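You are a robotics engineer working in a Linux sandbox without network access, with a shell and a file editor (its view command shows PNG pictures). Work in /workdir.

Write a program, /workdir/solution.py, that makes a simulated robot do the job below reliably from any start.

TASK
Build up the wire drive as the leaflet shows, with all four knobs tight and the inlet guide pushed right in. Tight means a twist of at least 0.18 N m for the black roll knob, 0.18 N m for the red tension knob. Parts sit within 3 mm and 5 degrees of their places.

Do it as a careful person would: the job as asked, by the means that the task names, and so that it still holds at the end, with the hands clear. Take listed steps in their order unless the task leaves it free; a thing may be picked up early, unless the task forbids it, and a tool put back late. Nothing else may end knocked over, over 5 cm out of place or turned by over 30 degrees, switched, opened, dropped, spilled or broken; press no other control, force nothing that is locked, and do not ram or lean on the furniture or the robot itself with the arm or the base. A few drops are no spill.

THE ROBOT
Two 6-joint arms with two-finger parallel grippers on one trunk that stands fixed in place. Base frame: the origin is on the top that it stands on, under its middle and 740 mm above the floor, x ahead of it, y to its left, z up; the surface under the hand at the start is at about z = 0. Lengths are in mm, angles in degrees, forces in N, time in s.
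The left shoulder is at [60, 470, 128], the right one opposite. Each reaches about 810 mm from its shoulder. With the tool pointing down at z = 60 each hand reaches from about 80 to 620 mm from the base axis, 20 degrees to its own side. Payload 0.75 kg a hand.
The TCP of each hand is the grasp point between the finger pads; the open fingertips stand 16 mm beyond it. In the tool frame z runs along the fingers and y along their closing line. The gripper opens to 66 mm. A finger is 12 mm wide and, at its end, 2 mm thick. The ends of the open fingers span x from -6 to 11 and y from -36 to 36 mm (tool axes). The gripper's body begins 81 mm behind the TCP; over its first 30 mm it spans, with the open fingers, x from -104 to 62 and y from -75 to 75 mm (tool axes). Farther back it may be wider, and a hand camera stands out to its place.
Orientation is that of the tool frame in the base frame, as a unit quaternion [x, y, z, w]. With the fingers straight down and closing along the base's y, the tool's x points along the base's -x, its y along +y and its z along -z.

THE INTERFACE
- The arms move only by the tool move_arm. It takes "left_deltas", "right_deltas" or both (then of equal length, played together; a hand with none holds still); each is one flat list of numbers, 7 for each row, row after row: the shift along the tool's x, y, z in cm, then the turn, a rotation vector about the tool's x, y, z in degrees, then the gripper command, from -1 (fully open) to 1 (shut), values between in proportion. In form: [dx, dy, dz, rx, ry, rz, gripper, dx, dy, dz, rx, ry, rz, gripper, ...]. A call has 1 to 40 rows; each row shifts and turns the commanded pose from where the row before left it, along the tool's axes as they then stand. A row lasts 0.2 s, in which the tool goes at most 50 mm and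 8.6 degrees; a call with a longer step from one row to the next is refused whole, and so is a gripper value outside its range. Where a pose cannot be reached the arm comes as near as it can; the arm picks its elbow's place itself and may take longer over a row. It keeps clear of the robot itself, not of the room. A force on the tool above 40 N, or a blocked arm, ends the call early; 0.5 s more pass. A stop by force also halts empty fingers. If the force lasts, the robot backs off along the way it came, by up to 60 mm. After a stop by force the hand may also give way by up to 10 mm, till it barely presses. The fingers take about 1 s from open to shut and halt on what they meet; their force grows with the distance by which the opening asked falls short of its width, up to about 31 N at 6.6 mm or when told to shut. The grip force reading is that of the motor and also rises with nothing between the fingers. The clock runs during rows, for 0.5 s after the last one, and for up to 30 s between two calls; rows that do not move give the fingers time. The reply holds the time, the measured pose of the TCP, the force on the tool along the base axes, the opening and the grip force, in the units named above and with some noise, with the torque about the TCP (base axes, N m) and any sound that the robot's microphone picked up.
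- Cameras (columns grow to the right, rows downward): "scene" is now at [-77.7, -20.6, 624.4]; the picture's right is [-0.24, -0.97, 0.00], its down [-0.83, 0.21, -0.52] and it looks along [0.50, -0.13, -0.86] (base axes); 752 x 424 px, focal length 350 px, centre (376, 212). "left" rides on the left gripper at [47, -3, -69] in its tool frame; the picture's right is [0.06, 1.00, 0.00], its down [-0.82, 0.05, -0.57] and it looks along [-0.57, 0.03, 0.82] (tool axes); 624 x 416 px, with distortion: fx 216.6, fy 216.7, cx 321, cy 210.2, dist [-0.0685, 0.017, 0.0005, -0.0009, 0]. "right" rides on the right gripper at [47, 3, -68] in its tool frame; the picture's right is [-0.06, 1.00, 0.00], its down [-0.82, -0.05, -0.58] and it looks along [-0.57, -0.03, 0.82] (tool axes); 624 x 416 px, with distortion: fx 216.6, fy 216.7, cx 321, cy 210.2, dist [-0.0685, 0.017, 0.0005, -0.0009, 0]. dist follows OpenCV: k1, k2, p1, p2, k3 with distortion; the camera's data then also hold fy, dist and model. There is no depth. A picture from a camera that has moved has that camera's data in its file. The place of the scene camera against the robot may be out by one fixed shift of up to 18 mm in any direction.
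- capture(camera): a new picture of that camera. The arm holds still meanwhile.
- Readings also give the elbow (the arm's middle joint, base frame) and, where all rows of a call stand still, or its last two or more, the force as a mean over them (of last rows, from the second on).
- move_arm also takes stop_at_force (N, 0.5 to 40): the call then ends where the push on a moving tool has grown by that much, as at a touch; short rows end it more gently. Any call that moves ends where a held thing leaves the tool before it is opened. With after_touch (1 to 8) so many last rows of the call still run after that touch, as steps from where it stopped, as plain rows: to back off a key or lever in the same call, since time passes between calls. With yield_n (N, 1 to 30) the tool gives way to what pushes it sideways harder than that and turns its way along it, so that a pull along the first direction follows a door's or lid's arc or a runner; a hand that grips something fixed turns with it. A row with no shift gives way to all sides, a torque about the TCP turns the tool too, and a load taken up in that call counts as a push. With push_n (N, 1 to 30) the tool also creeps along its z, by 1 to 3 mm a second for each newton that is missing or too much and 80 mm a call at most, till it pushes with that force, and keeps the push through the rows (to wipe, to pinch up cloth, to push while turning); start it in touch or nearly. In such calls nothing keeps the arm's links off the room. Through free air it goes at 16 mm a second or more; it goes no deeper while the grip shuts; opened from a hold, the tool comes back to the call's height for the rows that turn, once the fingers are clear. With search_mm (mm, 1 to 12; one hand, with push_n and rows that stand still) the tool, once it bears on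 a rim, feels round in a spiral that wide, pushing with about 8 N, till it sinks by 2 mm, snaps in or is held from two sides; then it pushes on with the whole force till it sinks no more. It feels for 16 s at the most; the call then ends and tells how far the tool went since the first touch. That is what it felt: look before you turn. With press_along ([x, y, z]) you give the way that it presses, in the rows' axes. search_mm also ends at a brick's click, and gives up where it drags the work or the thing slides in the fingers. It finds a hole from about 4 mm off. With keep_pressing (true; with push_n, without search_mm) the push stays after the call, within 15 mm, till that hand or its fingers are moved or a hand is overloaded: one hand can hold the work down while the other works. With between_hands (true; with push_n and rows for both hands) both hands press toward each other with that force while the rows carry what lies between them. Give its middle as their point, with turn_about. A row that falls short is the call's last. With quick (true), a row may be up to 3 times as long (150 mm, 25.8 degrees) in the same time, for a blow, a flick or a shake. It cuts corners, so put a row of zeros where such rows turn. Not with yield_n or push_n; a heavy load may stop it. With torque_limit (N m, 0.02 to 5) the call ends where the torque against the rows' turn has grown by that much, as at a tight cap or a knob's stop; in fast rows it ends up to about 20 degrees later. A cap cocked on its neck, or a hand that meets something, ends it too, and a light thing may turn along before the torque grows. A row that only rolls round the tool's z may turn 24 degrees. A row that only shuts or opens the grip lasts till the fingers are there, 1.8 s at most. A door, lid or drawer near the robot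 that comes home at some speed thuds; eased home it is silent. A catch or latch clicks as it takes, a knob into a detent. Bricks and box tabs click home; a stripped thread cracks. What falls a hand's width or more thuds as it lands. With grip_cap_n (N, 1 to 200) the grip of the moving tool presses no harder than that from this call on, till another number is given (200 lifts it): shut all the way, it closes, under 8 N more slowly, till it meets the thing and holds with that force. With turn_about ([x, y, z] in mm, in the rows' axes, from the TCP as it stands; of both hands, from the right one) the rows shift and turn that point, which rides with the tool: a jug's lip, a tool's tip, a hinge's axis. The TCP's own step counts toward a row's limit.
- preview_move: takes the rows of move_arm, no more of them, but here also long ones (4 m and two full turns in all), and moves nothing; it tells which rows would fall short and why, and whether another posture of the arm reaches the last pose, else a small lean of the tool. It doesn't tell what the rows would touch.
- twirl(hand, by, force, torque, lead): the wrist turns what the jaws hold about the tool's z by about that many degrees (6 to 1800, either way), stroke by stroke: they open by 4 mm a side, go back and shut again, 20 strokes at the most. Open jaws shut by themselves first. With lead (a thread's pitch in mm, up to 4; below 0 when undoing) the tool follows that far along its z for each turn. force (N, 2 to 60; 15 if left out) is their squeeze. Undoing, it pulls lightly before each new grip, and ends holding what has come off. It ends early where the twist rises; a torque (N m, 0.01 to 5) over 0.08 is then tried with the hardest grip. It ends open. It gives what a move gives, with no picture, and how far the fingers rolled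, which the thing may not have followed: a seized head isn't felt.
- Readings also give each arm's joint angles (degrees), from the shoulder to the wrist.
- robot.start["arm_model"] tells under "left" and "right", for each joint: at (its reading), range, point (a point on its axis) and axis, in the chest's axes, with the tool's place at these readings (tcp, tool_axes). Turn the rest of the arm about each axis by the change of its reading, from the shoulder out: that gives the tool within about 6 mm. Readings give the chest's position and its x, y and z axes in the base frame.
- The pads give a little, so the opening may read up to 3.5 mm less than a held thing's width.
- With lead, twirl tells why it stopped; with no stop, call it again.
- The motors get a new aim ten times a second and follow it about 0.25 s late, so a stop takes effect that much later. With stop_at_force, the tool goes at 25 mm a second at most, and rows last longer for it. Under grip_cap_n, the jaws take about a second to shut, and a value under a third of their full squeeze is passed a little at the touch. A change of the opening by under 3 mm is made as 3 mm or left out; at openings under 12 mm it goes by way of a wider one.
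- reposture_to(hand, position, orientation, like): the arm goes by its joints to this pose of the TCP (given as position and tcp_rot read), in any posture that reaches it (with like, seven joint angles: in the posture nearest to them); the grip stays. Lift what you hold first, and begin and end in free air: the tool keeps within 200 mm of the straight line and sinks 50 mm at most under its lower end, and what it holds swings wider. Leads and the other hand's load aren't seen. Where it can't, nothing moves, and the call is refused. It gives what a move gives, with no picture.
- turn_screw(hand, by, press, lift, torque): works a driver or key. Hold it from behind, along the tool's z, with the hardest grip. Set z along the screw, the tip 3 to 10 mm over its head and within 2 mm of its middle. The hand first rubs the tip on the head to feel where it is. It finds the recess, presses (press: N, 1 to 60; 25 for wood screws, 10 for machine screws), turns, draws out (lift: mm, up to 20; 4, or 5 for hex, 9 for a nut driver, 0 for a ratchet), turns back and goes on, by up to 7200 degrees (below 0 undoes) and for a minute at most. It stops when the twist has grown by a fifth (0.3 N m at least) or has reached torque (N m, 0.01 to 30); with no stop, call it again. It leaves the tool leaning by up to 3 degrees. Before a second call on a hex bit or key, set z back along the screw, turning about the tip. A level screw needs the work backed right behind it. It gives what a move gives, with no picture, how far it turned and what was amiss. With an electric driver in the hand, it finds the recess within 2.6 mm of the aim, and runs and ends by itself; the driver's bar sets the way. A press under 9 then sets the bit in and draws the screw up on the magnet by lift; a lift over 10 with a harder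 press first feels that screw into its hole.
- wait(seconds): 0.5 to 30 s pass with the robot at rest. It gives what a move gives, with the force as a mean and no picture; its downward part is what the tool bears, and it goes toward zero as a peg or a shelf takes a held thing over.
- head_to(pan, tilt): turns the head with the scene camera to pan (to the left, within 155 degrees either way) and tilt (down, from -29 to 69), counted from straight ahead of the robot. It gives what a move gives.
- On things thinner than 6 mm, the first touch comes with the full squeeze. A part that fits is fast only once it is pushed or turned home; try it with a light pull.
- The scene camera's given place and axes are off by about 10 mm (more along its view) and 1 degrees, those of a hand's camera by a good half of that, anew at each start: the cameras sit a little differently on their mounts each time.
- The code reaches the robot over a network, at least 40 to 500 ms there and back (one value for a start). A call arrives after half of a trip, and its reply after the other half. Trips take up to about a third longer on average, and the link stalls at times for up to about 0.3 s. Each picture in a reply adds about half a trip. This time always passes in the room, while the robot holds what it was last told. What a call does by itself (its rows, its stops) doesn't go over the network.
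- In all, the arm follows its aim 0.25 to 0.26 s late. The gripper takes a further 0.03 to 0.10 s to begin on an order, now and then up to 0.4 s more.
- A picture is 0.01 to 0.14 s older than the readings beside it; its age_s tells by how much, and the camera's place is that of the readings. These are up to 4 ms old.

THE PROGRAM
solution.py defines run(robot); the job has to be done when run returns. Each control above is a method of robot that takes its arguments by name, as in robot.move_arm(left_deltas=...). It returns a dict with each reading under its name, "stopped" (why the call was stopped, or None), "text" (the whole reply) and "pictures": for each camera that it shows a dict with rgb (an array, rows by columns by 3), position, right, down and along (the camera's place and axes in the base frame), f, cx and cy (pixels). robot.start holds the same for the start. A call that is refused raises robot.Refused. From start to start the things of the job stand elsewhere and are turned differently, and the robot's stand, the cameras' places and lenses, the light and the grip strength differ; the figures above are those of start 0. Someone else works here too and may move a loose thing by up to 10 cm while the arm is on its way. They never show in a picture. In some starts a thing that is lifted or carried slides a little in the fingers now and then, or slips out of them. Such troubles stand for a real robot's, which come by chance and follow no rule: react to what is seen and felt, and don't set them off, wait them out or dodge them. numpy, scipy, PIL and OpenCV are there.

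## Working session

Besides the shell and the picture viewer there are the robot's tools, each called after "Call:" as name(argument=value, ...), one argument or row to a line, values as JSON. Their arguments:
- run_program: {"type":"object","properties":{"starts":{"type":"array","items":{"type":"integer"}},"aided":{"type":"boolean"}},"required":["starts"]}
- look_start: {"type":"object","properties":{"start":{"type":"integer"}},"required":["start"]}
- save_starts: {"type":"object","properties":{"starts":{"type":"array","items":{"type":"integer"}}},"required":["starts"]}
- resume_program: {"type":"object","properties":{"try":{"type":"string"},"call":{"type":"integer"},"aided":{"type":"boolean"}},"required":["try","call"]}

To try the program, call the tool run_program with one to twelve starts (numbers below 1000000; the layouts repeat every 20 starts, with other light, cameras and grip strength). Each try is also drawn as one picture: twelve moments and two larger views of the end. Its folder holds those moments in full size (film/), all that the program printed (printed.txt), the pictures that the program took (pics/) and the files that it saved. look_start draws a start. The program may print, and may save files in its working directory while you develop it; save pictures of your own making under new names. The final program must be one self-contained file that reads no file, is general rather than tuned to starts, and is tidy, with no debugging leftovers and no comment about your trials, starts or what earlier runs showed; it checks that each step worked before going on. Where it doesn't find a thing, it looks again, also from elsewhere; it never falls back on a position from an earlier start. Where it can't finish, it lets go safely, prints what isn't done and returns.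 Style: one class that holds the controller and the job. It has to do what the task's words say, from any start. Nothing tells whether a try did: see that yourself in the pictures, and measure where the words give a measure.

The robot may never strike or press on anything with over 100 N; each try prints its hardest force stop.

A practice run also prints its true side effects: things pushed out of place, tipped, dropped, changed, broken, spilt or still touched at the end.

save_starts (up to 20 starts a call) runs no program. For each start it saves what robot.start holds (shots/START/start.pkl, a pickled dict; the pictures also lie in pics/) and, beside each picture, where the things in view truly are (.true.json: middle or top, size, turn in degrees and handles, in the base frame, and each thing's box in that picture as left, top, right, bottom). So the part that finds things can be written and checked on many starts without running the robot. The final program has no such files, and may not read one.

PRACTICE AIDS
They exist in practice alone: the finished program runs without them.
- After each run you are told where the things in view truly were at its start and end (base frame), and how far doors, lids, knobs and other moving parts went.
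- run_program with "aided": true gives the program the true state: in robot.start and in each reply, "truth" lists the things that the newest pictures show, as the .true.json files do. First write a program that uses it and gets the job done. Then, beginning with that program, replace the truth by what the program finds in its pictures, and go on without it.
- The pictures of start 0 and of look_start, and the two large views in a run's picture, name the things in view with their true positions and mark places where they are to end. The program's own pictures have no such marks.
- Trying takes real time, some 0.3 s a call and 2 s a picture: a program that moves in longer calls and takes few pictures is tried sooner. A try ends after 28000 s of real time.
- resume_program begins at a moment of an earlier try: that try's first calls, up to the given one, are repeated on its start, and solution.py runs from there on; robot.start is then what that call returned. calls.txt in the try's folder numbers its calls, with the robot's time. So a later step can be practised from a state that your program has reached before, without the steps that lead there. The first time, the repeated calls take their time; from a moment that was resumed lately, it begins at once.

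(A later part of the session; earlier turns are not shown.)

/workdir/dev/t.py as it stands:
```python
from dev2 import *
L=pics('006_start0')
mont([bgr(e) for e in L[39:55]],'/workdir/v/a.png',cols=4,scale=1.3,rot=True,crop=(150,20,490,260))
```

```bash
cd /workdir/src; cat d_ctrl.py
```

```text
# ---------------------------------------------------------------- the controller and the job

CALIBRATION_VIEWS = [(0, 75, 260), (45, 60, 220), (90, 45, 220), (90, 70, 190), (135, 60, 200),
                     (180, 75, 200), (0, 50, 200), (-45, 70, 200), (60, 30, 230)]
SURVEY_VIEWS = [(400, 330, 0), (430, 120, 40), (430, 0, 110), (220, 60, 70), (130, 200, 130)]
HEAD_POSES = [(0, 60), (20, 55), (-20, 55), (0, 69)]
STROKE = (-160, 165)  # The wrist's angles at the two ends of a turn of a knob.
THREAD_PITCH = 1.25
TIGHT, WRIST_FRICTION = 0.18, 0.12  # N m


class WireDriveBuilder:
    def __init__(self, robot):
        self.robot = robot
        self.now = robot.start
        self.opening = {hand: 66.0 for hand in SIDE}
        self.lag = {hand: np.zeros(6) for hand in SIDE}
        # The drive's x, y, z and yaw; then for each arm six joint offsets and its camera's mounting error.
        self.state = np.zeros(28)
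        self.doubt = spread(30, 30, 1, 4, *[1.5, 1.5, 1.5, 3, 3, 3, 8, 8, 8, 0.7, 0.7, 0.7] * 2)
        self.wood, self.scene_error = {}, np.eye(4)
        self.steps, self.leaflet, self.fitted, self.loose = list(STEPS), [], [], []
        self.held = dict.fromkeys(SIDE)

    # ------------------------------------------------------------ what the robot knows of itself

    def arm_errors(self, hand, state=None):
        state = self.state if state is None else state
        return state[4:16] if hand == 'left' else state[16:]

    def drive(self, state=None):
        state = self.state if state is None else state
        return shift(*state[:3]) @ turn('z', state[3])

    def mount(self, hand, state=None):
        return CAMERA_MOUNT[hand] @ twist(self.arm_errors(hand, state)[6:])

    def angles(self, hand):
        """The joint angles as read; the tool's pose gives them more finely than the list of joints."""
        pose = shift(*self.now[hand + '_position'])
        pose[:3, :3] = Rotation.from_quat(self.now[hand + '_tcp_rot']).as_matrix()
        q = joints(hand, pose)
        return np.delete(self.now[hand + '_joint angles'], 2) if q is None else q

    def pose_at(self, hand, q, state=None):
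        return forward(hand, q + self.arm_errors(hand, state)[:6])

    def tool(self, hand, state=None):
        return self.pose_at(hand, self.angles(hand), state)

    def camera(self, hand, state=None):
        return self.tool(hand, state) @ self.mount(hand, state)

    def width(self, hand):
        return self.now[hand + '_width']

    def solve(self, hand, pose, margin=2):
        """The joint readings at which the tool truly has that pose; None if it is out of reach."""
        q = joints(hand, pose)
        if q is None:
            return None
        q = q - self.arm_errors(hand)[:6]
        inside = (q > JOINT_LOW + margin).all() and (q < JOINT_HIGH - margin).all()
        return q if inside and q[2] > ELBOW_BEND + 4 * margin else None

    # ------------------------------------------------------------ moving

    def rows(self, hand, path, hold=0):
        """The rows that take the joints along the path, each joint led by as much as its friction."""
        q, lag = self.angles(hand), self.lag[hand]
        moving = np.ptp([q, *path], axis=0) > 0.03
        grip = float(1 - self.opening[hand] / 33)
        aim, rows = motor_aim(hand, q, lag), []
        for following in path:
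            lag = np.where(moving, -np.sign(following - q), lag)
            q, before, aim = following, aim, motor_aim(hand, following, lag)
            rows.append([*map(float, np.round(untwist(inv(before) @ aim), 4) / [10, 10, 10, 1, 1, 1]), grip])
        return rows + [[0.0] * 6 + [grip]] * hold, lag

    def follow(self, hand, path, hold=1, **options):
        """Runs the path; returns whether it ran to its end."""
        rows, self.lag[hand] = self.rows(hand, path, hold)
        for first in range(0, len(rows), 40):
            self.now = self.robot.move_arm(**{hand + '_deltas': sum(rows[first:first + 40], [])}, **options)
            if self.now['stopped']:
                return False
        return True

    def path(self, hand, goal, step, start=None):
        """Joint readings on a straight way to the goal, easing in and out, with at most step mm a row."""
        q0, q1 = self.angles(hand) if start is None else start, self.solve(hand, goal, 0.5)
        if q1 is None:
            raise RuntimeError('a pose is out of reach of the %s arm' % hand)
        origin = self.pose_at(hand, q0)
        count = int(1.3 * max(apart(origin, goal), 6 * abs(q1 - q0).max(),
                              5 * np.linalg.norm(untwist(inv(origin) @ goal)[3:])) / step) + 1
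        pace = np.minimum(np.minimum(np.arange(count) + 1, np.arange(count, 0, -1)), 3)
        path = []
        for share in np.cumsum(pace) / pace.sum():
            blend = q0 + (q1 - q0) * share
            pose = self.pose_at(hand, blend)
            pose[:3, 3] = origin[:3, 3] + (goal - origin)[:3, 3] * share
            if apart(origin, goal) < 130:
                pose[:3, :3] = self.lean_between(origin, goal, pose, share)
            q = self.solve(hand, pose, 0.5)
            path.append(blend if q is None or abs(q - blend).max() > 40 else q)
        return path

    @staticmethod
    def lean_between(origin, goal, pose, share):
        """The pose's axes, leant so that its z lies that share of the way between the origin's and the goal's."""
        wanted = unit(origin[:3, 2] + (goal - origin)[:3, 2] * share)
        return cv2.Rodrigues(np.cross(pose[:3, 2], wanted))[0] @ pose[:3, :3]

    def move(self, hand, goal, step=25, **options):
        return self.follow(hand, self.path(hand, goal, step), **options)

    def settle(self, hand, goal, within=0.4, tries=5):
        """Corrects the tool's place till it is that near the goal sideways."""
        for _ in range(tries):
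            miss = self.tool(hand)[:3, 3] - goal[:3, 3]
            if np.hypot(*miss[:2]) < within and abs(miss[2]) < 3 * within:
                break
            self.move(hand, goal, 10)

    def set_jaws(self, hand, opening, hold=0, **options):
        self.opening[hand] = float(np.clip(opening, 0, 66))
        self.follow(hand, [], hold=1 + hold, **options)

    def roll(self, hand):
        return SIDE[hand] * self.angles(hand)[5]

    def rolling(self, hand, angles):
        """The path on which the wrist alone turns to those angles, clockwise as the tool looks."""
        return [np.r_[self.angles(hand)[:5], SIDE[hand] * angle] for angle in angles]

    def roll_to(self, hand, angle, step=23, **options):
        count = int(abs(angle - self.roll(hand)) / step) + 1
        return self.follow(hand, self.rolling(hand, np.linspace(self.roll(hand), angle, count + 1)[1:]), **options)

    def press(self, hand, direction, force, path=(), hold=2, **options):
        """Pushes in that direction (base axes) with that force, while following the path."""
        ahead = self.solve(hand, shift(*3 * direction) @ self.tool(hand), -5)
        along = unit((inv(forward(hand, self.angles(hand))) @ forward(hand, ahead))[:3, 3])
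        self.lag[hand] = np.where(abs(ahead - self.angles(hand)) > 0.05, np.sign(self.angles(hand) - ahead),
                                  self.lag[hand])
        return self.follow(hand, list(path), hold, push_n=force, press_along=along.tolist(), **options)

    def robot_allows(self, hand, path):
        """Whether the arm can go that way without meeting the robot itself."""
        rows, _ = self.rows(hand, path[::-1][::len(path) // 24 + 1][::-1])
        return 'every row is in reach' in self.robot.preview_move(**{hand + '_deltas': sum(rows, [])})

    def obstacles(self, *without):
        shapes = [shape_of(part) for part in self.loose if not any(part is other for other in without)]
        return sum(shapes, placed(DRIVE + self.fitted, self.drive()) + self.leaflet)

    def room(self, tools, opening, obstacles, load=None):
        """For each pose of the tool, the least distance of the hand and its load from the obstacles."""
        points, margins = hand_points(opening)
        if load is not None:
            corners = hull(placed(SHAPES[load['kind']], load['grip']))
            points, margins = np.vstack([points, corners]), np.r_[margins, np.zeros(len(corners))]
        points = np.array([apply(tool, points) for tool in tools])
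        low, high = points.min((0, 1)) - 30, points.max((0, 1)) + 30
        near = [solid for solid in obstacles
                if np.linalg.norm(np.clip(solid['at'][:3, 3], low, high) - solid['at'][:3, 3]) < solid['size']]
        gaps = gap_to(near, points.reshape(-1, 3)).reshape(len(tools), -1)
        return (np.minimum(gaps, points[..., 2] + 30 * (margins < 5)) - margins).min(1)

    def raised(self, hand, pose, height):
        """The pose lifted to that height, and drawn toward the shoulder as far as the arm's reach needs."""
        back = unit((shoulder(hand) - pose[:3, 3]) * [1, 1, 0])
        for pull in range(0, 200, 4):
            lifted = shift(*back[:2] * pull, max(0, height - pose[2, 3])) @ pose
            if self.solve(hand, lifted, 3) is not None:
                return lifted
        return pose

    def way_out(self, hand, pose, obstacles):
        """The pose, shifted aside if something hangs over it, from which the tool can rise straight up."""
        for aside in [0 * UP] + [turn('z', angle)[:3, 0] * far for far in (20, 40) for angle in range(0, 360, 45)]:
            stops = np.array([0 * UP, aside / 2] + [aside + height * UP for height in range(0, 72, 6)])
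            room = self.room([shift(*stop) @ pose for stop in stops], self.width(hand), obstacles, self.held[hand])
            needed = np.minimum(10, room[0] + 0.2 * np.linalg.norm(stops, axis=1))
            if min(room - needed) > -2 and self.solve(hand, shift(*aside) @ pose) is not None:
                return shift(*aside) @ pose
        return pose

    def route(self, hand, goal):
        """The lowest way to the goal that keeps clear of the things and of the robot; None if there is none."""
        start, obstacles, routes = self.tool(hand), self.obstacles(), []
        first, last = self.way_out(hand, start, obstacles), self.way_out(hand, goal, obstacles)
        ways = [[]] * int(apart(start, goal) < 90)
        for places in ([], [(300, 230)], [(330, 100)], [(330, 380)]):
            stops = [first, *[self.facing(hand, [x, -y * SIDE[hand], 0]) for x, y in places], last]
            ways += [[first, *[self.raised(hand, stop, height) for stop in stops], last]
                     for height in (95, 135, 175, 215)]
        for stops in ways:
            path = [self.angles(hand)]
            for stop in [*stops, goal]:
                if stop is goal or abs(untwist(inv(self.pose_at(hand, path[-1])) @ stop)).max() > 3:
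                    path += self.path(hand, stop, 28, path[-1])
            tools = [self.pose_at(hand, q) for q in path]
            room = self.room(tools, self.width(hand), obstacles, self.held[hand])
            lack = max(min(14, room[0] + 0.2 * apart(tool, start), room[-1] + 0.2 * apart(tool, goal)) - gap
                       for tool, gap in zip(tools, room))
            if lack < 2 and self.robot_allows(hand, path[1:]):
                return path[1:]
            if lack >= 2 and room.min() > min(5, room[0], room[-1]) - 1.5:
                routes.append((lack, path[1:]))
        return next((path for _, path in sorted(routes, key=lambda route: route[0])
                     if self.robot_allows(hand, path)), None)

    @staticmethod
    def facing(hand, place):
        """A tool that points down at that place with its wrist at rest."""
        return shift(*place) @ turn('z', np.degrees(np.arctan2(*(place - shoulder(hand))[1::-1]))) @ DOWN

    def travel(self, hand, goal):
        path = self.route(hand, goal)
        if path is None:
            raise RuntimeError('the %s hand has no clear way' % hand)
        if not self.follow(hand, path, hold=2):
            raise RuntimeError(self.now['stopped'])

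    def rest_pose(self, hand):
        return shift(250, -370 * SIDE[hand], 240) @ DOWN

    def park(self, hand):
        if apart(self.tool(hand), self.rest_pose(hand)) > 30:
            path = self.route(hand, self.rest_pose(hand))
            if path is None or not self.follow(hand, path):
                self.move(hand, self.raised(hand, self.tool(hand), 240))
                self.move(hand, self.rest_pose(hand))

    # ------------------------------------------------------------ looking

    def look(self, camera):
        view = dict(self.robot.capture(camera=camera)['pictures'][camera])
        view['edges'] = edge_channels(view['rgb'])
        if camera in SIDE:
            view['pose'] = self.camera(camera)
            view['free'] = ~finger_mask(view, self.mount(camera), self.width(camera))
        else:
            view['pose'] = shift(*view['position'])
            axes = np.transpose([view['right'], view['down'], view['along']])
            view['pose'][:3, :3] = Rotation.from_matrix(axes).as_matrix()
            view['pose'] = self.scene_error @ view['pose']
            view['free'] = np.ones(view['rgb'].shape[:2], bool)
        if camera not in self.wood:
            self.wood[camera] = wood_tone(view)
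        view['like'] = likenesses(view['rgb'], self.wood[camera])
        return view

    def linearise(self, predict, state):
        pose = predict(state)
        slopes = [untwist(inv(pose) @ predict(state + d)) / 0.01 for d in np.eye(len(state)) * 0.01]
        return pose, np.transpose(slopes)

    def learn(self, predict, noise, fit):
        """Fits a pose that the state predicts, and corrects the state by it (a Kalman step)."""
        prior, slopes = self.linearise(predict, self.state)
        expected = slopes @ self.doubt @ slopes.T + noise
        pose, covariance, share = fit(prior, expected)
        if share < 0.6:
            return prior, share
        measured = np.linalg.inv(np.linalg.inv(covariance) - 0.999999 * np.linalg.inv(expected))
        seen = pose @ twist(measured @ np.linalg.solve(expected, untwist(inv(prior) @ pose)))
        state = self.state
        for _ in range(3):
            prior, slopes = self.linearise(predict, state)
            gain = self.doubt @ slopes.T @ np.linalg.inv(slopes @ self.doubt @ slopes.T + noise + measured)
            state = self.state + gain @ (untwist(inv(prior) @ seen) + slopes @ (state - self.state))
        doubt = self.doubt - gain @ slopes @ self.doubt
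        self.state, self.doubt = state, (doubt + doubt.T) / 2
        return pose, share

    def see_fingers(self, hand):
        """Finds how the hand's camera sits, from its own fingers in the picture."""
        view = self.look(hand)
        dark = -np.clip(view['edges'][..., 0], 0, 90)
        edges = finger_edges(self.width(hand))

        def fit(prior, expected):
            def edges_at(pose):
                return edges[lookup(np.ones(dark.shape, bool), project(view, apply(pose, edges[:, :3])))]
            return fit_edges(view, edges_at, prior, expected, (24, 16, 8, 4), (2.5, 2), dark)
        return self.learn(lambda state: inv(self.mount(hand, state)), spread(*[0.15] * 3, *[0.05] * 3), fit)[1]

    def see_drive(self, hand, view, screens=()):
        """The drive's pose as this hand sees it from where it stands, and how well the picture fits."""
        def fit(prior, expected):
            unsure, start, coarse = np.sqrt(expected.diagonal()[:3].max()), None, ()
            if unsure > 4:
                start, coarse = inv(view['pose']) @ find_drive(view)[0], (25, 15, 8)
            elif unsure > 1:
                coarse = (12, 6)
            first, cool = prior if start is None else start, -view['edges'][..., 1].copy()
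            if coarse:
                first = fit_edges(view, lambda pose: visible_edges(view, [PLATE], pose, BLOCKS + hidden),
                                  prior, expected, coarse, (), cool, first)[0]
            return fit_edges(view, lambda pose: visible_edges(view, DRIVE, pose, hidden + self.fitted),
                             prior, expected, (), (6, 3, 2, 2) if coarse else (4, 2.5, 2), start=first)
        hidden = placed(screens, inv(self.drive()))
        camera = self.camera(hand)
        pose, share = self.learn(lambda state: inv(self.camera(hand, state)) @ self.drive(state),
                                 spread(0.3, 0.3, 0.4, 0.1, 0.1, 0.1), fit)
        view['pose'] = self.camera(hand)
        return view['pose'] @ pose, share

    def visit(self, hand, target, heading, dip, distance):
        """Brings the hand's camera to see the target from that way and distance; returns whether it could."""
        eye = shift(*target) @ turn('z', heading * SIDE[hand]) @ turn('y', dip) @ shift(-distance)
        goal = eye @ turn('y', -69) @ DOWN @ shift(-47, 0, 69)
        if goal[2, 3] < 125 or self.solve(hand, goal, 4) is None or self.room([goal], 66, self.obstacles())[0] < 20:
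            return False
        path = self.route(hand, goal)
        return path is not None and self.follow(hand, path, hold=2)

    def calibrate(self, hand):
        """Learns the errors of an arm and its camera by looking at the drive from many sides."""
        known = self.state, self.doubt
        for first in (0, 3, 6):
            self.state, self.doubt = known
            for opening in (30, 66):
                self.set_jaws(hand, opening, hold=2)
                self.see_fingers(hand)
            shares = []
            for heading, dip, distance in np.roll(CALIBRATION_VIEWS, -first, 0):
                if any(self.visit(hand, apply(self.drive(), [0, -0.7 * nearer * SIDE[hand], 55]),
                                  heading, dip, distance + 0.4 * nearer) for nearer in (0, 30, 60, 100)):
                    shares.append(self.see_drive(hand, self.look(hand))[1])
            self.note('calibrated', hand, np.array(shares))
            if np.sum(np.array(shares) > 0.6) >= max(4, 0.6 * len(shares)):
                return
        raise RuntimeError('the %s hand does not get a clear sight of the drive' % hand)
```

```bash
cd /workdir/src; sed -n 1,290p e_job.py
```

```text
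    def begin(self):
        """Finds the drive, the leaflet and the parts, and learns how the arms truly stand."""
        for hand in SIDE:
            self.move(hand, self.rest_pose(hand))
        for pan, tilt in HEAD_POSES:
            self.now = self.robot.head_to(pan=pan, tilt=tilt)
            view = self.look('scene')
            drive, score = find_drive(view)
            self.note('drive %.2f' % score, 'leaflet %.2f' % find_leaflet(view)[1])
            if score > 0.25:
                break
        else:
            raise RuntimeError('the drive is not in sight')
        self.state[:4] = *drive[:3, 3], yaw_of(drive)
        self.leaflet = placed(LEAFLET, find_leaflet(view)[0])
        for hand in SIDE:
            self.calibrate(hand)
            self.park(hand)
        self.scene_error = shift(*(self.drive()[:2, 3] - drive[:2, 3] - [3, 0]))
        self.leaflet = placed(self.leaflet, self.scene_error)
        self.survey()

    # ------------------------------------------------------------ the loose parts

    def notice(self, view, wanted=None):
        """Brings the list of loose parts up to date with this picture."""
        built, eye = placed(DRIVE + self.fitted, self.drive()), view['pose'][:3, 3]
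        view['clear'] = view['free'] & ~covered(view, built + self.leaflet)
        found, parts = find_parts(view, SHAPES), []
        for part in self.loose:
            shown = seen_at(view, view['clear'], hull(shape_of(part))).mean()
            if part is not wanted and (shown < 0.9 or np.linalg.norm(middle_of(part) - eye) > 1.8 * eye[2]):
                parts.append(part)
            else:
                turns = (0, -10, 10) if PERIOD[part['kind']] else (0,)
                pose, colour = best_match(view, part['kind'], part['pose'], 9, turns)
                found.append((part['kind'], pose, max(colour, 0.55 * (colour > 0.15))))
        seen = []
        for kind, pose, colour in found:
            pose, share = self.see_shape(view, kind, pose, spread(2, 2, 0.7, 0.3, 0.3, 6 if PERIOD[kind] else 0.01), built)
            part = dict(kind=kind, pose=levelled(pose), score=colour * min(1.1, share / CLEARNESS[kind]))
            if wanted and overlap(part, wanted): self.note('loose', kind, 'colour %.2f share %.2f' % (colour, share), pose[:3, 3], round(yaw_of(pose)))
            if (part['score'] > 0.42 and share > 0.7 * CLEARNESS[kind] and middle_of(part)[0, 0] < 570
                    and gap_to(built, middle_of(part))[0] > 5):
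                seen.append(part)
        self.loose = []
        for part in sorted(parts + seen, key=lambda p: -p['score'] - 0.3 * (p['kind'] == 'pressure arm')):
            if not any(overlap(part, other) for other in self.loose):
                self.loose.append(part)

    def forget(self, part):
        self.loose = [other for other in self.loose if not overlap(part, other)]

    def missing(self):
        """The kinds of which fewer parts are known than are still needed."""
        needed, known = [step['kind'] for step in self.steps], [part['kind'] for part in self.loose]
        return {kind for kind in needed if known.count(kind) < needed.count(kind)}

    def survey(self, thorough=False):
        """Looks the table over with the head, and then with the hands for as long as parts are missing."""
        for hand in SIDE:
            self.park(hand)
        self.notice(self.look('scene'))
        self.note('survey', self.missing(), [(p['kind'][:7], *p['pose'][:2, 3].round(), round(p['score'], 2)) for p in self.loose])
        for hand in SIDE:
            for x, y, heading in SURVEY_VIEWS:
                if (thorough or self.missing()) and self.visit(hand, [x, -y * SIDE[hand], 0], heading, 60, 300):
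                    self.notice(self.look(hand))
                    self.note('survey', hand, x, y, self.missing(), len(self.loose))
            self.park(hand)

    def see_shape(self, view, kind, pose, doubt, screens=(), reach=5):
        """Fits a part's edges in the picture; returns its pose and the share of them that was found."""
        def fit(shape):
            return fit_edges(view, lambda at: visible_edges(view, shape, at, hidden),
                             inv(view['pose']) @ pose, doubt, (), (reach, 3, 2, 2))
        hidden = placed(screens, inv(pose))
        shapes = [SHAPES[kind]] + [ROLLED_INLET] * (kind == 'inlet guide')
        found, _, share = max(map(fit, shapes), key=lambda result: result[2])
        return view['pose'] @ found, share

    def see_loose(self, hand, part):
        """Looks at a part from nearby; returns it as now seen, or None if it is not there."""
        self.notice(self.look(hand), part)
        return next((other for other in self.loose if other['kind'] == part['kind']
                     and np.linalg.norm(middle_of(other) - middle_of(part)) < 25), None)

    def holds(self, hand):
        return self.held[hand] is not None and -5 < self.width(hand) - self.held[hand]['width'] < 3

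    def see_held(self, hand, view):
        """Finds how the held part sits in the fingers; returns whether the picture shows it."""
        if not self.holds(hand):
            raise RuntimeError('the part is not in the fingers')
        part, tool = self.held[hand], view['pose'] @ inv(self.mount(hand))
        kind = part['kind']
        doubt = spread_at(spread(2, 0.5, 1.5, 1, 0.7 if 'knob' in kind else 3, 1.5), part['grip'])
        pose, share = self.see_shape(view, kind, tool @ part['grip'], doubt)
        if share < 0.8 * CLEARNESS[kind]:
            fits = [self.see_shape(view, kind, tool @ slide @ part['grip'], doubt) for slide in SLIDES]
            pose, share = max([(pose, share)] + [fit for fit in fits if fit[1] > share + 0.12], key=lambda fit: fit[1])
        self.note('held', kind, 'share %.2f' % share, untwist(inv(tool) @ pose @ inv(part['grip'])), 'w', self.width(hand))
        if share < 0.6 * CLEARNESS[kind]:
            return False
        part['grip'] = inv(tool) @ pose
        return True

    def see_seated(self, hand, step):
        """The seat under the step's part and the part's distance from it; None if the part is not seen there."""
        view = self.look(hand)
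        drive, _ = self.see_drive(hand, view, placed(SHAPES[step['kind']], self.drive() @ step['seat']))
        doubt = spread(*(0.3 + 2 * step['out']), 0.3, 0.3, 0.3)
        fits = [self.see_shape(view, step['kind'], drive @ shift(*step['out'] * gap) @ step['seat'], doubt,
                               placed(self.fitted + BLOCKS, drive), 4) for gap in np.arange(0, step['depth'], 3.5)]
        pose, share = max(fits, key=lambda fit: fit[1])
        gap = (inv(drive @ step['seat']) @ pose)[:3, 3] @ step['out']
        self.note('seated %.1f share %.2f' % (gap, share))
        return (shift(*-gap * step['out']) @ pose, gap) if share > 0.63 * CLEARNESS[step['kind']] else None

    # ------------------------------------------------------------ choosing how to hold a part

    def strain(self, hand, tool):
        """A cost for a pose of the tool that grows near the ends of the arm's range."""
        q = self.solve(hand, tool, 3)
        if q is None:
            return np.inf
        return (max(0, 55 - q[2]) / 15 + max(0, abs(q[5]) - 120) / 30
                + max(0, q[2] - 140) / 4 + max(0, q[0] - 73) / 2)

    def stances(self, hand, kind, grip, pose, way, obstacles, taking=False):
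        """The tool's poses with their costs, cheapest first, in which it can hold a part there and leave that way."""
        found = []
        for angle in range(0, 360, PERIOD[kind] or 15):
            square = pose @ turn('z', angle) @ inv(grip['pose'])
            pivot = shift(*(square @ FINGERTIPS)[:3, 3])
            for skew in grip['skews'] if taking else (0,):
                tool = pivot @ turn('z', skew) @ inv(pivot) @ square
                cost = (self.strain(hand, tool) + self.strain(hand, shift(*way) @ tool)) / 2 + abs(skew) / 3
                found += [(cost, tool)] * int(cost < np.inf)
        if not found:
            return []
        room = np.minimum(*[self.room([shift(*way * share) @ tool for _, tool in found], grip['width'] + 9, obstacles)
                            for share in (0, 0.5)])
        return sorted([(cost + max(0, 6 - gap) / 2, tool) for (cost, tool), gap in zip(found, room) if gap > -0.5],
                      key=lambda stance: stance[0])

    def options(self, kind, pose, way, obstacles, among=None):
        """The stances of each hand and grip (by its number) that can hold a part there; all of them to take it."""
        keys = [(hand, n) for hand in SIDE for n in range(len(GRIPS[kind]))] if among is None else among
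        found = {(hand, n): self.stances(hand, kind, GRIPS[kind][n], pose, way, obstacles, among is None)
                 for hand, n in keys}
        return {key: stances for key, stances in found.items() if stances}

    def seat_options(self, step):
        among = [(hand, n) for hand in SIDE for n, grip in enumerate(GRIPS[step['kind']]) if grip['fits']]
        return self.options(step['kind'], self.drive() @ step['seat'], step['out'] * (step['depth'] + 8),
                            self.obstacles(), among)

    def take_options(self, part):
        return self.options(part['kind'], part['pose'], LIFT, self.obstacles(part))

    @staticmethod
    def pairings(part, takes, puts, cost=0.0):
        """A plan for each hand and grip that can both take the part and put it."""
        ways, cost = GRIPS[part['kind']], cost + 10 * max(0, 0.6 - part['score'])
        return [dict(part=part, hand=hand, grip=ways[n], takes=takes[hand, n], puts=puts[hand, n],
                     cost=cost + ways[n]['cost'] + takes[hand, n][0][0] + puts[hand, n][0][0])
                for hand, n in takes if (hand, n) in puts]

    @staticmethod
    def free_spots(kind, obstacles, near):
        """Poses on the table, the nearest first, at which a part would stand well clear of other things."""
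        corners = hull(SHAPES[kind])
        places = np.mgrid[140:480:20, -340:341:20, 10:11].reshape(3, -1).T
        places = places[gap_to(obstacles, places) > np.linalg.norm(np.ptp(corners, axis=0)[:2]) / 2 + 30]
        spots = []
        for place in places[np.argsort(np.linalg.norm(places - near, axis=1))]:
            if all(np.linalg.norm(place - other) > 40 for other in spots):
                spots.append(place)
        return [shift(x, y) @ turn('z', angle) @ shift(*-corners.mean(0)[:2])
                for x, y, _ in spots for angle in range(0, PERIOD[kind] or 1, 45)]

    def detours(self, part, seats, avoid=()):
        """Plans that set the part down at a free place from which it can be brought to its seat."""
        takes, obstacles, plans = self.take_options(part), self.obstacles(part), []
        for spot in self.free_spots(part['kind'], [*obstacles, *avoid], [220, 0, 0]) if takes else ():
            onward = self.pairings(part, self.options(part['kind'], spot, LIFT, obstacles, seats), seats)
            if onward:
                puts = self.options(part['kind'], spot, LIFT, obstacles, takes)
                plans += self.pairings(part, takes, puts, 5 + min(plan['cost'] for plan in onward))
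            if len(plans) > 60:
                break
        return [dict(plan, staging=True) for plan in plans]

    def clearings(self, part):
        """Plans that move a neighbour out of the way of a part."""
        plans, hemmed = [], len(self.take_options(part))
        for other in self.loose:
            steps = [step for step in self.steps if step['kind'] == other['kind']]
            if other is not part and steps and apart(other['pose'], part['pose']) < 150:
                gain = len(self.options(part['kind'], part['pose'], LIFT, self.obstacles(part, other))) - hemmed
                cost = apart(other['pose'], part['pose']) / 20 + 10 * (gain == 0)
                detours = self.detours(other, self.seat_options(steps[0]), [rod(110, 0, 20, 'wood', part['pose'])])
                plans += [dict(plan, cost=plan['cost'] + cost) for plan in detours]
        return plans

    def allowed(self, hand, stances):
        """The first of the stances that the arm can take without meeting the robot itself."""
        self.park(OTHER[hand])
        for _, tool in stances[:6]:
            path = self.path(hand, self.raised(hand, tool, 150), 120)
            if self.robot_allows(hand, path + self.path(hand, tool, 60, path[-1])):
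                return tool
        return None

    def first_allowed(self, plans):
        for plan in sorted(plans, key=lambda plan: plan['cost'])[:10]:
            plan['take'] = self.allowed(plan['hand'], plan['takes'])
            plan['put'] = None if plan['take'] is None else self.allowed(plan['hand'], plan['puts'])
            if plan['put'] is not None:
                return plan
        return None

    def choose(self, step):
        """The best plan that brings a part to the step's seat, or helps toward that; None if there is none."""
        seats, parts = self.seat_options(step), [part for part in self.loose if part['kind'] == step['kind']][:3]
        direct = [plan for part in parts for plan in self.pairings(part, self.take_options(part), seats)]
        return (self.first_allowed([plan for plan in direct if plan['cost'] < 8])
                or self.first_allowed(direct + [plan for part in parts for plan in self.detours(part, seats)])
                or self.first_allowed([plan for part in parts for plan in self.clearings(part)]))

    # ------------------------------------------------------------ taking and setting down

    def grasp(self, hand, kind, grip, tool):
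        """Lowers the open fingers round a part and shuts them on it."""
        if self.tool(hand)[2, 3] > tool[2, 3] + 12:
            self.set_jaws(hand, grip['width'] + 13)
            self.settle(hand, shift(*LIFT * 0.8) @ tool, 1.5, 2)
            if not self.move(hand, shift(z=4) @ tool, 8, stop_at_force=20):
                self.rise(hand)
                raise RuntimeError('the fingers met something on their way down')
        self.settle(hand, tool, 0.9, 7)
        self.note('at grasp', untwist(inv(tool) @ self.tool(hand)))
        self.set_jaws(hand, 0, hold=2)
        seen = inv(self.tool(hand)) @ tool @ grip['pose']
        self.held[hand] = dict(kind=kind, width=grip['width'], meant=grip, on_seat=False,
                               grip=shift(y=(grip['pose'] - seen)[1, 3]) @ seen)
        if not self.holds(hand):
            raise RuntimeError('the fingers did not get hold of the part')

    def take(self, plan):
        """Picks the part up; returns False if it no longer lies as the plan has it."""
        hand, grip = plan['hand'], plan['grip']
        self.set_jaws(hand, grip['width'] + 26)
        self.travel(hand, shift(*LIFT) @ plan['take'])
        part = self.see_loose(hand, plan['part'])
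        if part is None:
            if self.missing():
                self.survey()
            return False
        stances = self.stances(hand, part['kind'], grip, part['pose'], LIFT, self.obstacles(part), True)
        tools = [tool for _, tool in stances if apart(tool, plan['take']) < 20
                 and np.linalg.norm(untwist(inv(tool) @ plan['take'])[3:]) < (15 if PERIOD[part['kind']] else 8)]
        if not tools:
            return False
        self.grasp(hand, part['kind'], grip, tools[0])
        self.forget(part)
        self.move(hand, shift(z=20) @ tools[0], 6, hold=2)
        self.check_grip(hand, self.look(hand))
        return True

    def check_grip(self, hand, view):
        """Makes sure that the held part is seen, and has not slid too far in the fingers to be fitted."""
        if not self.see_held(hand, view):
            raise RuntimeError('it does not show how the part sits in the fingers')
        part = self.held[hand]
        slid = inv(part['meant']['pose']) @ part['grip']
        aside, askew = (3, 5) if 'knob' in part['kind'] else (12, 16)
        if np.hypot(*slid[:2, 3]) > aside or tilt_of(slid) > askew:
            raise RuntimeError('the part sits badly in the fingers')

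    def rise(self, hand):
        self.move(hand, self.raised(hand, self.tool(hand), self.tool(hand)[2, 3] + LIFT[2]), 8, hold=2)

    def let_go(self, hand):
        """Opens the fingers a little and lifts them clear."""
        self.set_jaws(hand, self.width(hand) + 10, hold=2)
        self.held[hand] = None
        self.rise(hand)
```

```bash
cd /workdir/src; sed -n 290,560p e_job.py
```

```text
    def set_down(self, hand, tool):
        """Puts the held part on the table, with the tool in that pose."""
        self.travel(hand, shift(*LIFT) @ tool)
        part = self.held[hand]
        self.see_held(hand, self.look(hand))
        lowest = hull(placed(SHAPES[part['kind']], tool @ part['grip']))[:, 2].min()
        self.move(hand, shift(z=8 - lowest) @ tool, 8, stop_at_force=20)
        self.move(hand, shift(z=-1 - lowest) @ tool, 2, stop_at_force=15)
        place = levelled(self.tool(hand) @ part['grip'])
        self.note('set down', untwist(self.tool(hand) @ part['grip']), self.now[hand + '_wrist_force'])
        place[2, 3] = 0
        self.let_go(hand)
        self.loose.append(dict(kind=part['kind'], pose=place, score=0.9))
        self.see_loose(hand, self.loose[-1])

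    def put_aside(self, hand):
        """Sets the held part down at the nearest free place."""
        part, obstacles = self.held[hand], self.obstacles()
        for spot in self.free_spots(part['kind'], obstacles, self.tool(hand)[:3, 3]):
            stances = self.stances(hand, part['kind'], part['meant'], spot, LIFT, obstacles)
            tool = self.allowed(hand, [stance for stance in stances if stance[0] < 1.5])
            if tool is not None:
                return self.set_down(hand, tool)
        raise RuntimeError('there is no place to set the part down')

    def empty_hands(self):
        """Leaves both hands empty and clear of the things; returns whether a part has been lost."""
        lost = False
        for hand in SIDE:
            if self.holds(hand) and self.held[hand]['on_seat']:
                self.let_go(hand)
            elif self.holds(hand):
                self.put_aside(hand)
            elif self.held[hand] is not None:
                self.held[hand], lost = None, True
                self.rise(hand)
        return lost

    # ------------------------------------------------------------ fitting

    def aim(self, hand, step):
        """Looks at the held part and the drive; returns the part's seat, turned as the part is held."""
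        view, part = self.look(hand), self.held[hand]
        self.check_grip(hand, view)
        drive, _ = self.see_drive(hand, view, placed(SHAPES[part['kind']], self.tool(hand) @ part['grip']))
        seat = drive @ step['seat']
        angle, period = yaw_of(inv(seat) @ self.tool(hand) @ part['grip']), PERIOD[part['kind']]
        return seat @ turn('z', angle - (wrap(angle, period) if period else 0))

    def lead(self, hand, step, seat, gap, pace=6, **options):
        """Brings the held part to that distance from its seat."""
        self.move(hand, shift(*step['out'] * gap) @ seat @ inv(self.held[hand]['grip']), pace, **options)

    def offset(self, hand, step, seat):
        """How far the held part still is from its seat, and how far its leading end lies to the side."""
        end = [0, -28.8, 8] if step['kind'] == 'inlet guide' else [0, 0, 0]
        miss = apply(self.tool(hand) @ self.held[hand]['grip'], end) - apply(seat, end)
        return miss @ step['out'], np.linalg.norm(np.cross(miss, step['out']))

    def line_up(self, hand, step, seat):
        """Brings the part to the mouth of its seat, always from one side, so that friction plays no tricks."""
        for attempt in range(8):
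            for gap in (9, 5, 1.5)[attempt == 0:]:
                self.lead(hand, step, seat, step['depth'] + gap)
            self.note('lined', untwist(inv(seat) @ self.tool(hand) @ self.held[hand]['grip']), '%.1f' % self.offset(hand, step, seat)[1])
            if self.offset(hand, step, seat)[1] < 0.8 + 0.1 * attempt:
                break

    def ease(self, hand, step):
        """Takes the push off a part."""
        self.press(hand, -step['out'], 1, hold=5, yield_n=1)

    def hover(self, plan, step):
        """Brings the hand to where it has the seat before it, well clear of the drive."""
        tool = shift(*step['out'] * (step['depth'] + 8)) @ plan['put']
        self.travel(plan['hand'], self.raised(plan['hand'], tool, tool[2, 3] + 12))

    def start_thread(self, hand, step):
        """Gives a knob its first turn; returns whether it then holds against a light pull."""
        self.press(hand, -UP, 3, self.rolling(hand, np.linspace(self.roll(hand), STROKE[1], 16)[1:]))
        before = self.tool(hand)
        self.press(hand, UP, 5, hold=3)
        self.note('pulled %.1f' % (self.tool(hand) - before)[2, 3], self.now[hand + '_wrist_force'])
        return self.holds(hand) and apart(before, self.tool(hand)) < 5

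    def enter(self, plan, step):
        """Starts the held part on its seat."""
        hand = plan['hand']
        for attempt in range(5):
            self.hover(plan, step)
            self.lead(hand, step, self.aim(hand, step), step['depth'] + 8)
            seat = plan['seat'] = self.aim(hand, step)
            self.line_up(hand, step, seat)
            if step['out'] is LEFT:
                self.lead(hand, step, seat, step['depth'] - 7, 2, stop_at_force=15)
            self.press(hand, -step['out'], 8, search_mm=3 if attempt < 2 else 6)
            self.see_held(hand, self.look(hand))
            self.note('pressed', untwist(inv(seat) @ self.tool(hand) @ self.held[hand]['grip']), self.now[hand + '_wrist_force'])
            gap = self.offset(hand, step, seat)[0]
            if self.start_thread(hand, step) if 'knob' in step['kind'] else gap < step['depth'] - 4:
                self.held[hand]['on_seat'], plan['gap'] = True, gap
                return
            if gap + 5 > self.offset(hand, step, seat)[0]:
                self.ease(hand, step)
                self.lead(hand, step, seat, step['depth'] + 10)
        raise RuntimeError('the part does not go onto its seat')

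    def regrip(self, plan, step):
        """Takes hold of a part that stands on its seat."""
        hand = plan['hand']
        plan['seat'], plan['gap'] = self.see_seated(hand, step) or (plan['seat'], plan['gap'])
        moved = (plan['seat'] - plan['put'] @ plan['grip']['pose'])[:3, 3]
        self.grasp(hand, step['kind'], plan['grip'], shift(*moved + plan['gap'] * step['out']) @ plan['put'])
        self.held[hand]['on_seat'] = True
        plan['seat'] = shift(*moved) @ plan['put'] @ plan['grip']['pose']

    def work_home(self, plan, step):
        """Pushes a started part home; a round one is turned to and fro, and the inlet guide pushed firmly."""
        hand = plan['hand']
        if not self.holds(hand):
            self.regrip(plan, step)
        seat, firm = plan['seat'], step['out'] is LEFT
        turns = np.array([4, 8, 12, 8, 4, 0, -4, -8, -12, -8, -4, 0]) * (not PERIOD[step['kind']])
        for force in (14, 20) if firm else (5, 8, 10):
            gap = self.offset(hand, step, seat)[0]
            if gap < 1.5 and not firm:
                break
            if gap > 3 and tilt_of(inv(seat) @ self.tool(hand) @ self.held[hand]['grip']) > 2 and not firm:
                self.lead(hand, step, seat, gap, 2, stop_at_force=20)
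            grip = self.held[hand]['grip']
            path = [self.solve(hand, self.tool(hand) @ grip @ turn('z', angle) @ inv(grip), 0) for angle in turns]
            self.press(hand, -step['out'], force, [q for q in path if q is not None])
            self.see_held(hand, self.look(hand))
            self.note('worked', force, untwist(inv(seat) @ self.tool(hand) @ self.held[hand]['grip']), self.now[hand + '_wrist_force'])
        self.ease(hand, step)
        self.let_go(hand)
        seen = self.see_seated(hand, step)
        if seen is None or seen[1] > (2 if firm else 2.8):
            raise RuntimeError('the part is not seen to be home')

    def tighten(self, hand):
        """Turns a knob on in small steps; returns whether the twist has risen well over what is asked."""
        peak = 0.0
        for _ in range(14):
            if peak > 2 * TIGHT or self.roll(hand) > STROKE[1]:
                break
            self.roll_to(hand, self.roll(hand) + 4, 2, hold=2)
            peak = max(peak, -np.dot(self.now[hand + '_moment'], self.tool(hand)[:3, 2]))
            self.note('  twist %.2f' % -np.dot(self.now[hand + '_moment'], self.tool(hand)[:3, 2]), 'roll %.0f' % self.roll(hand))
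        return peak > TIGHT + WRIST_FRICTION and self.holds(hand)

    def screw_home(self, plan, step):
        """Turns a started knob down, stroke by stroke, till it is tight."""
        hand = plan['hand']
        if self.holds(hand):
            self.ease(hand, step)
        for _ in range(12):
            self.set_jaws(hand, plan['grip']['width'] + 11, hold=1)
            self.held[hand] = None
            self.roll_to(hand, STROKE[0])
            self.regrip(plan, step)
            free = self.roll_to(hand, STROKE[1], 23 if plan['gap'] > 2.2 else 14, torque_limit=0.12)
            self.note('stroke', 'roll %.0f' % self.roll(hand), self.now[hand + '_wrist_force'], self.width(hand), self.now[hand + '_grasp_force'])
            plan['gap'] = max(0, plan['gap'] - THREAD_PITCH * (self.roll(hand) - STROKE[0]) / 360)
            if not self.holds(hand):
                raise RuntimeError('the fingers came off the knob')
            if not free and plan['gap'] < 2.5 and self.tighten(hand):
                return self.let_go(hand)
        raise RuntimeError('the knob does not get tight')

    # ------------------------------------------------------------ the job

    def fetch(self, step):
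        """Gets the step's part into a hand that can fit it; returns the plan, or None if there is none."""
        surveys = 0
        for _ in range(14):
            plan = self.choose(step)
            if plan is None:
                self.note('no plan')
                if surveys == 3:
                    break
                self.survey(thorough=surveys == 1)
                surveys += 1
                continue
            self.note('plan', plan['hand'], plan['part']['kind'], 'cost %.1f' % plan['cost'], 'STAGE' if plan.get('staging') else 'fit', 'tilt %.0f' % tilt_of(plan['take'] @ DOWN), plan['take'][:3, 3], plan['put'][:3, 3])
            if not self.take(plan):
                continue
            if plan.get('staging'):
                self.set_down(plan['hand'], plan['put'])
                continue
            if 'knob' in step['kind']:
                roll = SIDE[plan['hand']] * self.solve(plan['hand'], plan['put'], -5)[5]
                plan['put'] = plan['put'] @ turn('z', STROKE[0] - roll)
            return plan
        return None

    def is_started(self, plan, step):
        """Looks whether a part has got onto the step's seat."""
        hand, threaded = plan['hand'], 'knob' in step['kind'] and 'gap' in plan
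        self.park(OTHER[hand])
        self.travel(hand, self.raised(hand, plan['put'], plan['put'][2, 3] + step['depth'] + 25))
        self.set_jaws(hand, plan['grip']['width'] + 26)
        seen = self.see_seated(hand, step)
        if seen is not None:
            plan['seat'], plan['gap'] = seen
        return seen is not None or threaded

    def install(self, step):
        """Fits the step's part and sees that it is home, trying anew after each setback."""
        plan = None
        for _ in range(8):
            try:
                lost = self.empty_hands()
                if plan is None or not self.is_started(plan, step):
                    if lost or plan and self.missing():
                        self.survey()
                    plan = None
                    plan = self.fetch(step)
                    if plan is None:
                        break
                    self.enter(plan, step)
                return self.screw_home(plan, step) if 'knob' in step['kind'] else self.work_home(plan, step)
            except (RuntimeError, self.robot.Refused) as setback:
                print('%s: %s' % (step['kind'], setback))
                self.note('SETBACK')
        raise RuntimeError('the %s could not be fitted' % step['kind'])

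    def build(self):
        try:
            self.begin()
            self.carry_on()
        except (RuntimeError, self.robot.Refused) as setback:
            print('Stopped: %s.' % setback)
        self.withdraw()

    def carry_on(self):
        while self.steps:
            step = self.steps[0]
            self.note('== STEP', step['kind'], step['seat'][:3, 3], 't=%.0f' % self.now['time_s'])
            self.install(step)
            self.fitted += placed(SHAPES[step['kind']], step['seat'])
            self.steps.pop(0)

    def withdraw(self):
        """Lets go of what is held, takes the hands away and tells how the job stands."""
        for action in (self.empty_hands, lambda: self.park('left'), lambda: self.park('right')):
            try:
                action()
            except (RuntimeError, self.robot.Refused) as setback:
                print('While withdrawing: %s.' % setback)
        left = ', '.join(step['kind'] for step in self.steps)
        print('Not fitted: %s.' % left if left else 'The drive is built.')

    def note(self, *words):
        print('  ', *words)
```

```bash
cd /workdir/src; cat du.py t.py res.py sh.py pr.sh; ls /workdir /workdir/tries 2>/dev/null | head -60
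```

```text
import sys,pickle,json,glob; sys.path.insert(0,'/workdir/src'); sys.path.append('/workdir/dev')
exec(''.join(open('/workdir/src/'+f).read() for f in ('a_geo.py','b_models.py','c_vision.py','d_ctrl.py','e_job.py')))
from mont import mont
np.set_printoptions(precision=2, suppress=True, linewidth=200, legacy='1.25')
def load(run):
    L=pickle.load(open(f'/workdir/runs/{run}/log.pkl','rb'))
    for e in L:
        if e['kind']=='pic' and 'png' in e['view']: e['view']['rgb']=cv2.imdecode(np.frombuffer(e['view'].pop('png'),np.uint8),1)
    return L
def picd(run): return {e['no']:e for e in load(run) if e['kind']=='pic'}
def show(run,nos,cols=3,w=624,crop=None):
    P=picd(run); ims=[]
    for n in nos:
        im=bgr(P[n]); im=im if P[n]['h']=='scene' else im[::-1,::-1]
        if crop and P[n]['h']!='scene': im=im[crop[1]:crop[3],crop[0]:crop[2]]
        h=int(w*(crop[3]-crop[1])/(crop[2]-crop[0])) if crop else w*2//3
        im=cv2.resize((255*(im/255.)**.8).astype(np.uint8),(w,h),interpolation=cv2.INTER_CUBIC); cv2.putText(im,'#%d'%n,(4,20),0,.7,(0,255,255),2); ims.append(im)
    while len(ims)%cols: ims.append(ims[0]*0)
    cv2.imwrite('/workdir/v/a.png',np.vstack([np.hstack(ims[i:i+cols]) for i in range(0,len(ims),cols)]))
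def builder(run,label):
    import zlib
    e=[e for e in load(run) if e['kind']=='snap' and e['label']==label][-1]
    class R: start=e['r']
    b=WireDriveBuilder(R); b.__dict__.update(pickle.loads(zlib.decompress(e['data']))); return b
def pics(run,tag=None): return [e for e in load(run) if e['kind']=='pic' and (tag is None or e.get('tag')==tag)]
def bgr(e): return np.ascontiguousarray((e['view'] if 'view' in e else e)['rgb'][...,::-1])
def rd(r,h):
    M=shift(*r[h+'_position']); M[:3,:3]=Rotation.from_quat(r[h+'_tcp_rot']).as_matrix(); return M
def mkview(e):
    v=dict(e['view']); v['edges']=edge_channels(v['rgb']); h=e['h']
    v['free']=~finger_mask(v,e['mount'],e['r'][h+'_width']) if h in SIDE else np.ones(v['rgb'].shape[:2],bool); return v
def draw(v,items,centre=None,half=60,sc=3.5,gam=.7):
    im=cv2.resize((255*(v['rgb'][...,::-1]/255.)**gam).astype(np.uint8),None,fx=sc,fy=sc,interpolation=cv2.INTER_CUBIC)
    for pts,col in items:
        for p in project(v,pts): cv2.circle(im,tuple(np.round(((p+.5)*sc-.5)*16).astype(int)),18,col,-1,cv2.LINE_AA,4)
    if centre is not None:
        u=project(v,centre); im=cv2.getRectSubPix(im,(int(2*half*sc),)*2,tuple(map(float,u*sc)))
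    return np.ascontiguousarray(im[::-1,::-1])
def joint(build,par,free,views,Ms,priors,S,schedule,prior=2.0):
    """refine model parameters and poses; the edges' motion per parameter is found by nearest marks"""
    from scipy.spatial import cKDTree
    par=dict(par); p0=dict(par); Si=np.linalg.inv(S)
    for rng in schedule:
        shape=build(par); n=len(free); N=n+6*len(Ms); obs=[]
        alt=[build(dict(par,**{k:par[k]+0.004})) for k in free]
        for v,M in zip(views,Ms):
            rows=visible_edges(v,shape,M); eye=inv(M)[:3,3]; P=rows[:,:3]; dX=[]
            for a in alt:
                Q=np.vstack([solid_edges(s,eye) for s in a])[:,:3]; d,i=cKDTree(Q).query(P); dX.append((Q[i]-P)/0.004*(d<0.02)[:,None])
            px=project(v,apply(M,P)); al=unit(project(v,apply(M,P+.1*rows[:,3:6]))-px); nr=al[:,::-1]*[-1,1]
            off,g=find_edges(v['edges'],px,nr,rng,False); obs.append((P,np.array(dX),px+nr*off[:,None],nr,rows[:,9]*np.minimum(g/12,1)))
        dp=np.zeros(n)
        for it in range(4):
            H=np.zeros((N,N)); g=np.zeros(N); R=[]
            for j,(v,(P,dX,uv,nr,w0)) in enumerate(zip(views,obs)):
                M=Ms[j]; X=P+np.tensordot(dp,dX,1); f=lambda M,X:((project(v,apply(M,X))-uv)*nr).sum(1); r=f(M,X); R.append(r[w0>0])
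                J=np.array([(f(M,X+.01*d)-r)/.01 for d in dX]+[(f(M@twist(d),X)-r)/.01 for d in np.eye(6)*.01]).T
                s=max(.5,rng*.45); w=w0/(1+(r/s)**2)/(1.5*s)**2; ix=np.r_[np.arange(n),n+6*j+np.arange(6)]
                H[np.ix_(ix,ix)]+=J.T@(J*w[:,None]); g[ix]+=J.T@(w*r); ix=ix[n:]; H[np.ix_(ix,ix)]+=Si; g[ix]+=Si@untwist(inv(priors[j])@M)
            H[np.arange(n),np.arange(n)]+=1/prior**2; g[:n]+=(dp+[par[k]-p0[k] for k in free])/prior**2
            d=-np.linalg.solve(H,g); dp+=d[:n]
            for j in range(len(Ms)): Ms[j]=Ms[j]@twist(d[n+6*j:n+6*j+6])
        for k,x in zip(free,dp): par[k]+=x
    R=np.concatenate(R); print('inl',(np.abs(R)<0.7).mean().round(3),'med',np.median(np.abs(R)).round(3),{k:round(float(v),2) for k,v in par.items()})
    return par,Ms
KIND={'centre guide':('centre guide',90,(0,0)),'drive gear':('gear',0,(0,0)),'blue feed roll':('feed roll',0,(0,0)),'black roll knob':('black knob',0,(0,0)),'red tension knob':('red knob',0,(0,0)),'pressure arm':('pressure arm',90,(15,0)),'inlet guide':('inlet guide',-90,(0,5.5))}
def truepose(t): k,y,o=KIND[t['name']]; return k,shift(*t['centre'][:2])@turn('z',t['yaw']+y)@shift(*o)
def rays(v,px):
    K=np.array([[v['f'],0,v['cx']],[0,v.get('fy',v['f']),v['cy']],[0,0,1]]); u=cv2.undistortPoints(np.asarray(px,float)[:,None],K,np.array(v.get('dist',np.zeros(5)),float))[:,0]; return np.c_[u,np.ones(len(u))]
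def shot(s,cam):
    from scipy.optimize import least_squares
    d=pickle.load(open(f'/workdir/shots/{s}/start.pkl','rb')); v=dict(d['pictures'][cam]); C=shift(*v['position']); C[:3,:3]=Rotation.from_matrix(np.transpose([v['right'],v['down'],v['along']])).as_matrix()
    th=[t for t in json.load(open(f'/workdir/shots/{s}/pics/000_{cam}.true.json'))['things'] if t['name'] in KIND and 'box' in t]; H,W=v['rgb'].shape[:2]
    th=[t for t in th if t['box'][0]>3 and t['box'][1]>3 and t['box'][2]<W-3 and t['box'][3]<H-3]; v['nominal']=C
    if len(th)<4: return None,None
    pts=[np.vstack([apply(truepose(t)[1]@so['at'],so['marks'][:,:3]) for so in SHAPES[truepose(t)[0]]]) for t in th]
    def res(y):
        A=inv(C@twist(y)); r=[]
        for t,p in zip(th,pts): u=project(v,apply(A,p)); r+=list((u.min(0)+u.max(0))/2-(np.add(t['box'][:2],t['box'][2:])/2-.5))
        return np.r_[r,y/([15]*3+[3]*3)]
    r=least_squares(res,np.zeros(6),loss='soft_l1'); v['pose']=C@twist(r.x); v['edges']=edge_channels(v['rgb'])
    v['free']=np.ones((H,W),bool) if cam=='scene' else ~finger_mask(v,CAMERA_MOUNT[cam]@shift(z=5),62); v['res']=np.median(abs(r.fun[:-6]))
    return v,th
def trace(run,a,b,hand):
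    L=load(run); st=None
    for e in L:
        if e['kind']=='pic':
            st=e['state']
            if a<=locals().get('n',0)<=b: print('   pic',e['no'])
        if 'n' in e: n=e['n']
        if 'n' in e and a<=n<=b and 'r' in e:
            class R: start=e['r']
            B=WireDriveBuilder(R); B.state=st; T=inv(B.drive())@B.tool(hand); k=e['args']; d=np.reshape(k.get(hand+'_deltas',[0]*7),(-1,7))
            print(n,'rows',len(d),'sum',d[:,:6].sum(0)*[10,10,10,1,1,1],{x:y for x,y in k.items() if 'deltas' not in x and x!='press_along'},'->',T[:3,3],'tilt %.1f roll %.0f'%(tilt_of(T@DOWN),B.roll(hand)),'w',e['r'][hand+'_width'],'F',e['r'][hand+'_wrist_force'],(e['r']['stopped'] or '')[11:70])
def scatter(series,xl,yl,title='',size=(310,250)):
    im=np.full((size[1],size[0],3),255,np.uint8); f=lambda x,y:(int((x-xl[0])/(xl[1]-xl[0])*size[0]),int((yl[1]-y)/(yl[1]-yl[0])*size[1]))
    cv2.line(im,f(xl[0],0),f(xl[1],0),(190,)*3); cv2.line(im,f(0,yl[0]),f(0,yl[1]),(190,)*3)
    for (X,Y),c in zip(series,[(0,0,255),(255,0,0),(0,150,0),(0,0,0),(200,0,200)]):
        for x,y in zip(X,Y): cv2.circle(im,f(np.clip(x,-1e4,1e4),np.clip(y,-1e4,1e4)),1,c,-1)
    cv2.putText(im,'%s x%.2g..%.2g y%.2g..%.2g'%(title,*xl,*yl),(3,12),0,.4,(0,0,0)); cv2.rectangle(im,(0,0),(size[0]-1,size[1]-1),(0,0,0)); return im
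def grid(ims,cols): cv2.imwrite('/workdir/v/a.png',np.vstack([np.hstack(ims[i:i+cols]) for i in range(0,len(ims),cols)]))
def jac(h,q):
    T=forward(h,q); J=[]
    for d in np.eye(6)*1e-3:
        U=forward(h,q+d); J.append(np.r_[(U-T)[:3,3]/1000, Rotation.from_matrix(U[:3,:3]@T[:3,:3].T).as_rotvec()]/np.radians(1e-3))
    return np.array(J)
from du import *
import time
# replay notice on logged loose pictures
for run in ['016_start6','016_start2','016_start14']:
    L=load(run); b=None; lab=None
    for e in L:
        if e['kind']=='snap': b=builder(run,e['label'])
        if e['kind']=='pic' and b is not None and 'drive' not in e and (e['h']=='scene' or e['held'][e['h']] is None) and e['no']<(40 if run=='016_start6' else 141):
            v=mkview(e); v['like']=likenesses(v['rgb'],e['wood']); b.state=e['state']; t0=time.time()
            w=None
            if e['h']!='scene' and e['tool'][2,3]<80: w=min(b.loose,key=lambda p:np.linalg.norm(middle_of(p)[0,:2]-e['tool'][:2,3]),default=None)
            b.notice(v,w); print(run[4:],e['no'],e['h'],len(b.loose),len(b.steps),b.missing(),'%.1fs'%(time.time()-t0),[(p['kind'],p['pose'][:2,3].round(),round(p['score'],2)) for p in b.loose if p['score']<.5])
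import sys,pickle,base64,os
run,label=sys.argv[1],int(sys.argv[2]); body=sys.argv[3] if len(sys.argv)>3 else 'b.carry_on(); b.withdraw()'
e=[e for e in pickle.load(open(f'/workdir/runs/{run}/log.pkl','rb')) if e['kind']=='snap' and e['label']==label][-1]
open('/workdir/src/er.py','w').write("def experiment(b):\n    b.restore(%r, %d)\n    %s\n"%(base64.b64encode(e['data']).decode(),e['call'],body))
os.system('/workdir/src/mk.sh er.py'); print('resume',run,'call',e['call'])
from du import *
a=sys.argv; c='-c' in a; a=[x for x in a if x!='-c']; n=[int(x) for x in a[2:]]
show(a[1],n,cols=min(len(n),4 if c else 3),w=480 if c else 624,crop=(180,130,440,390) if c else None)
#!/bin/bash
sed 's/ *$//; s/ stops so far.*//' /workdir/runs/$1/printed.txt | grep -v '^    \[c[0-9]* t=[0-9]*\]$' | cut -c1-${W:-300}
/workdir:
__pycache__
dev
pics
runs
shots
solution.py
src
start0
v
```

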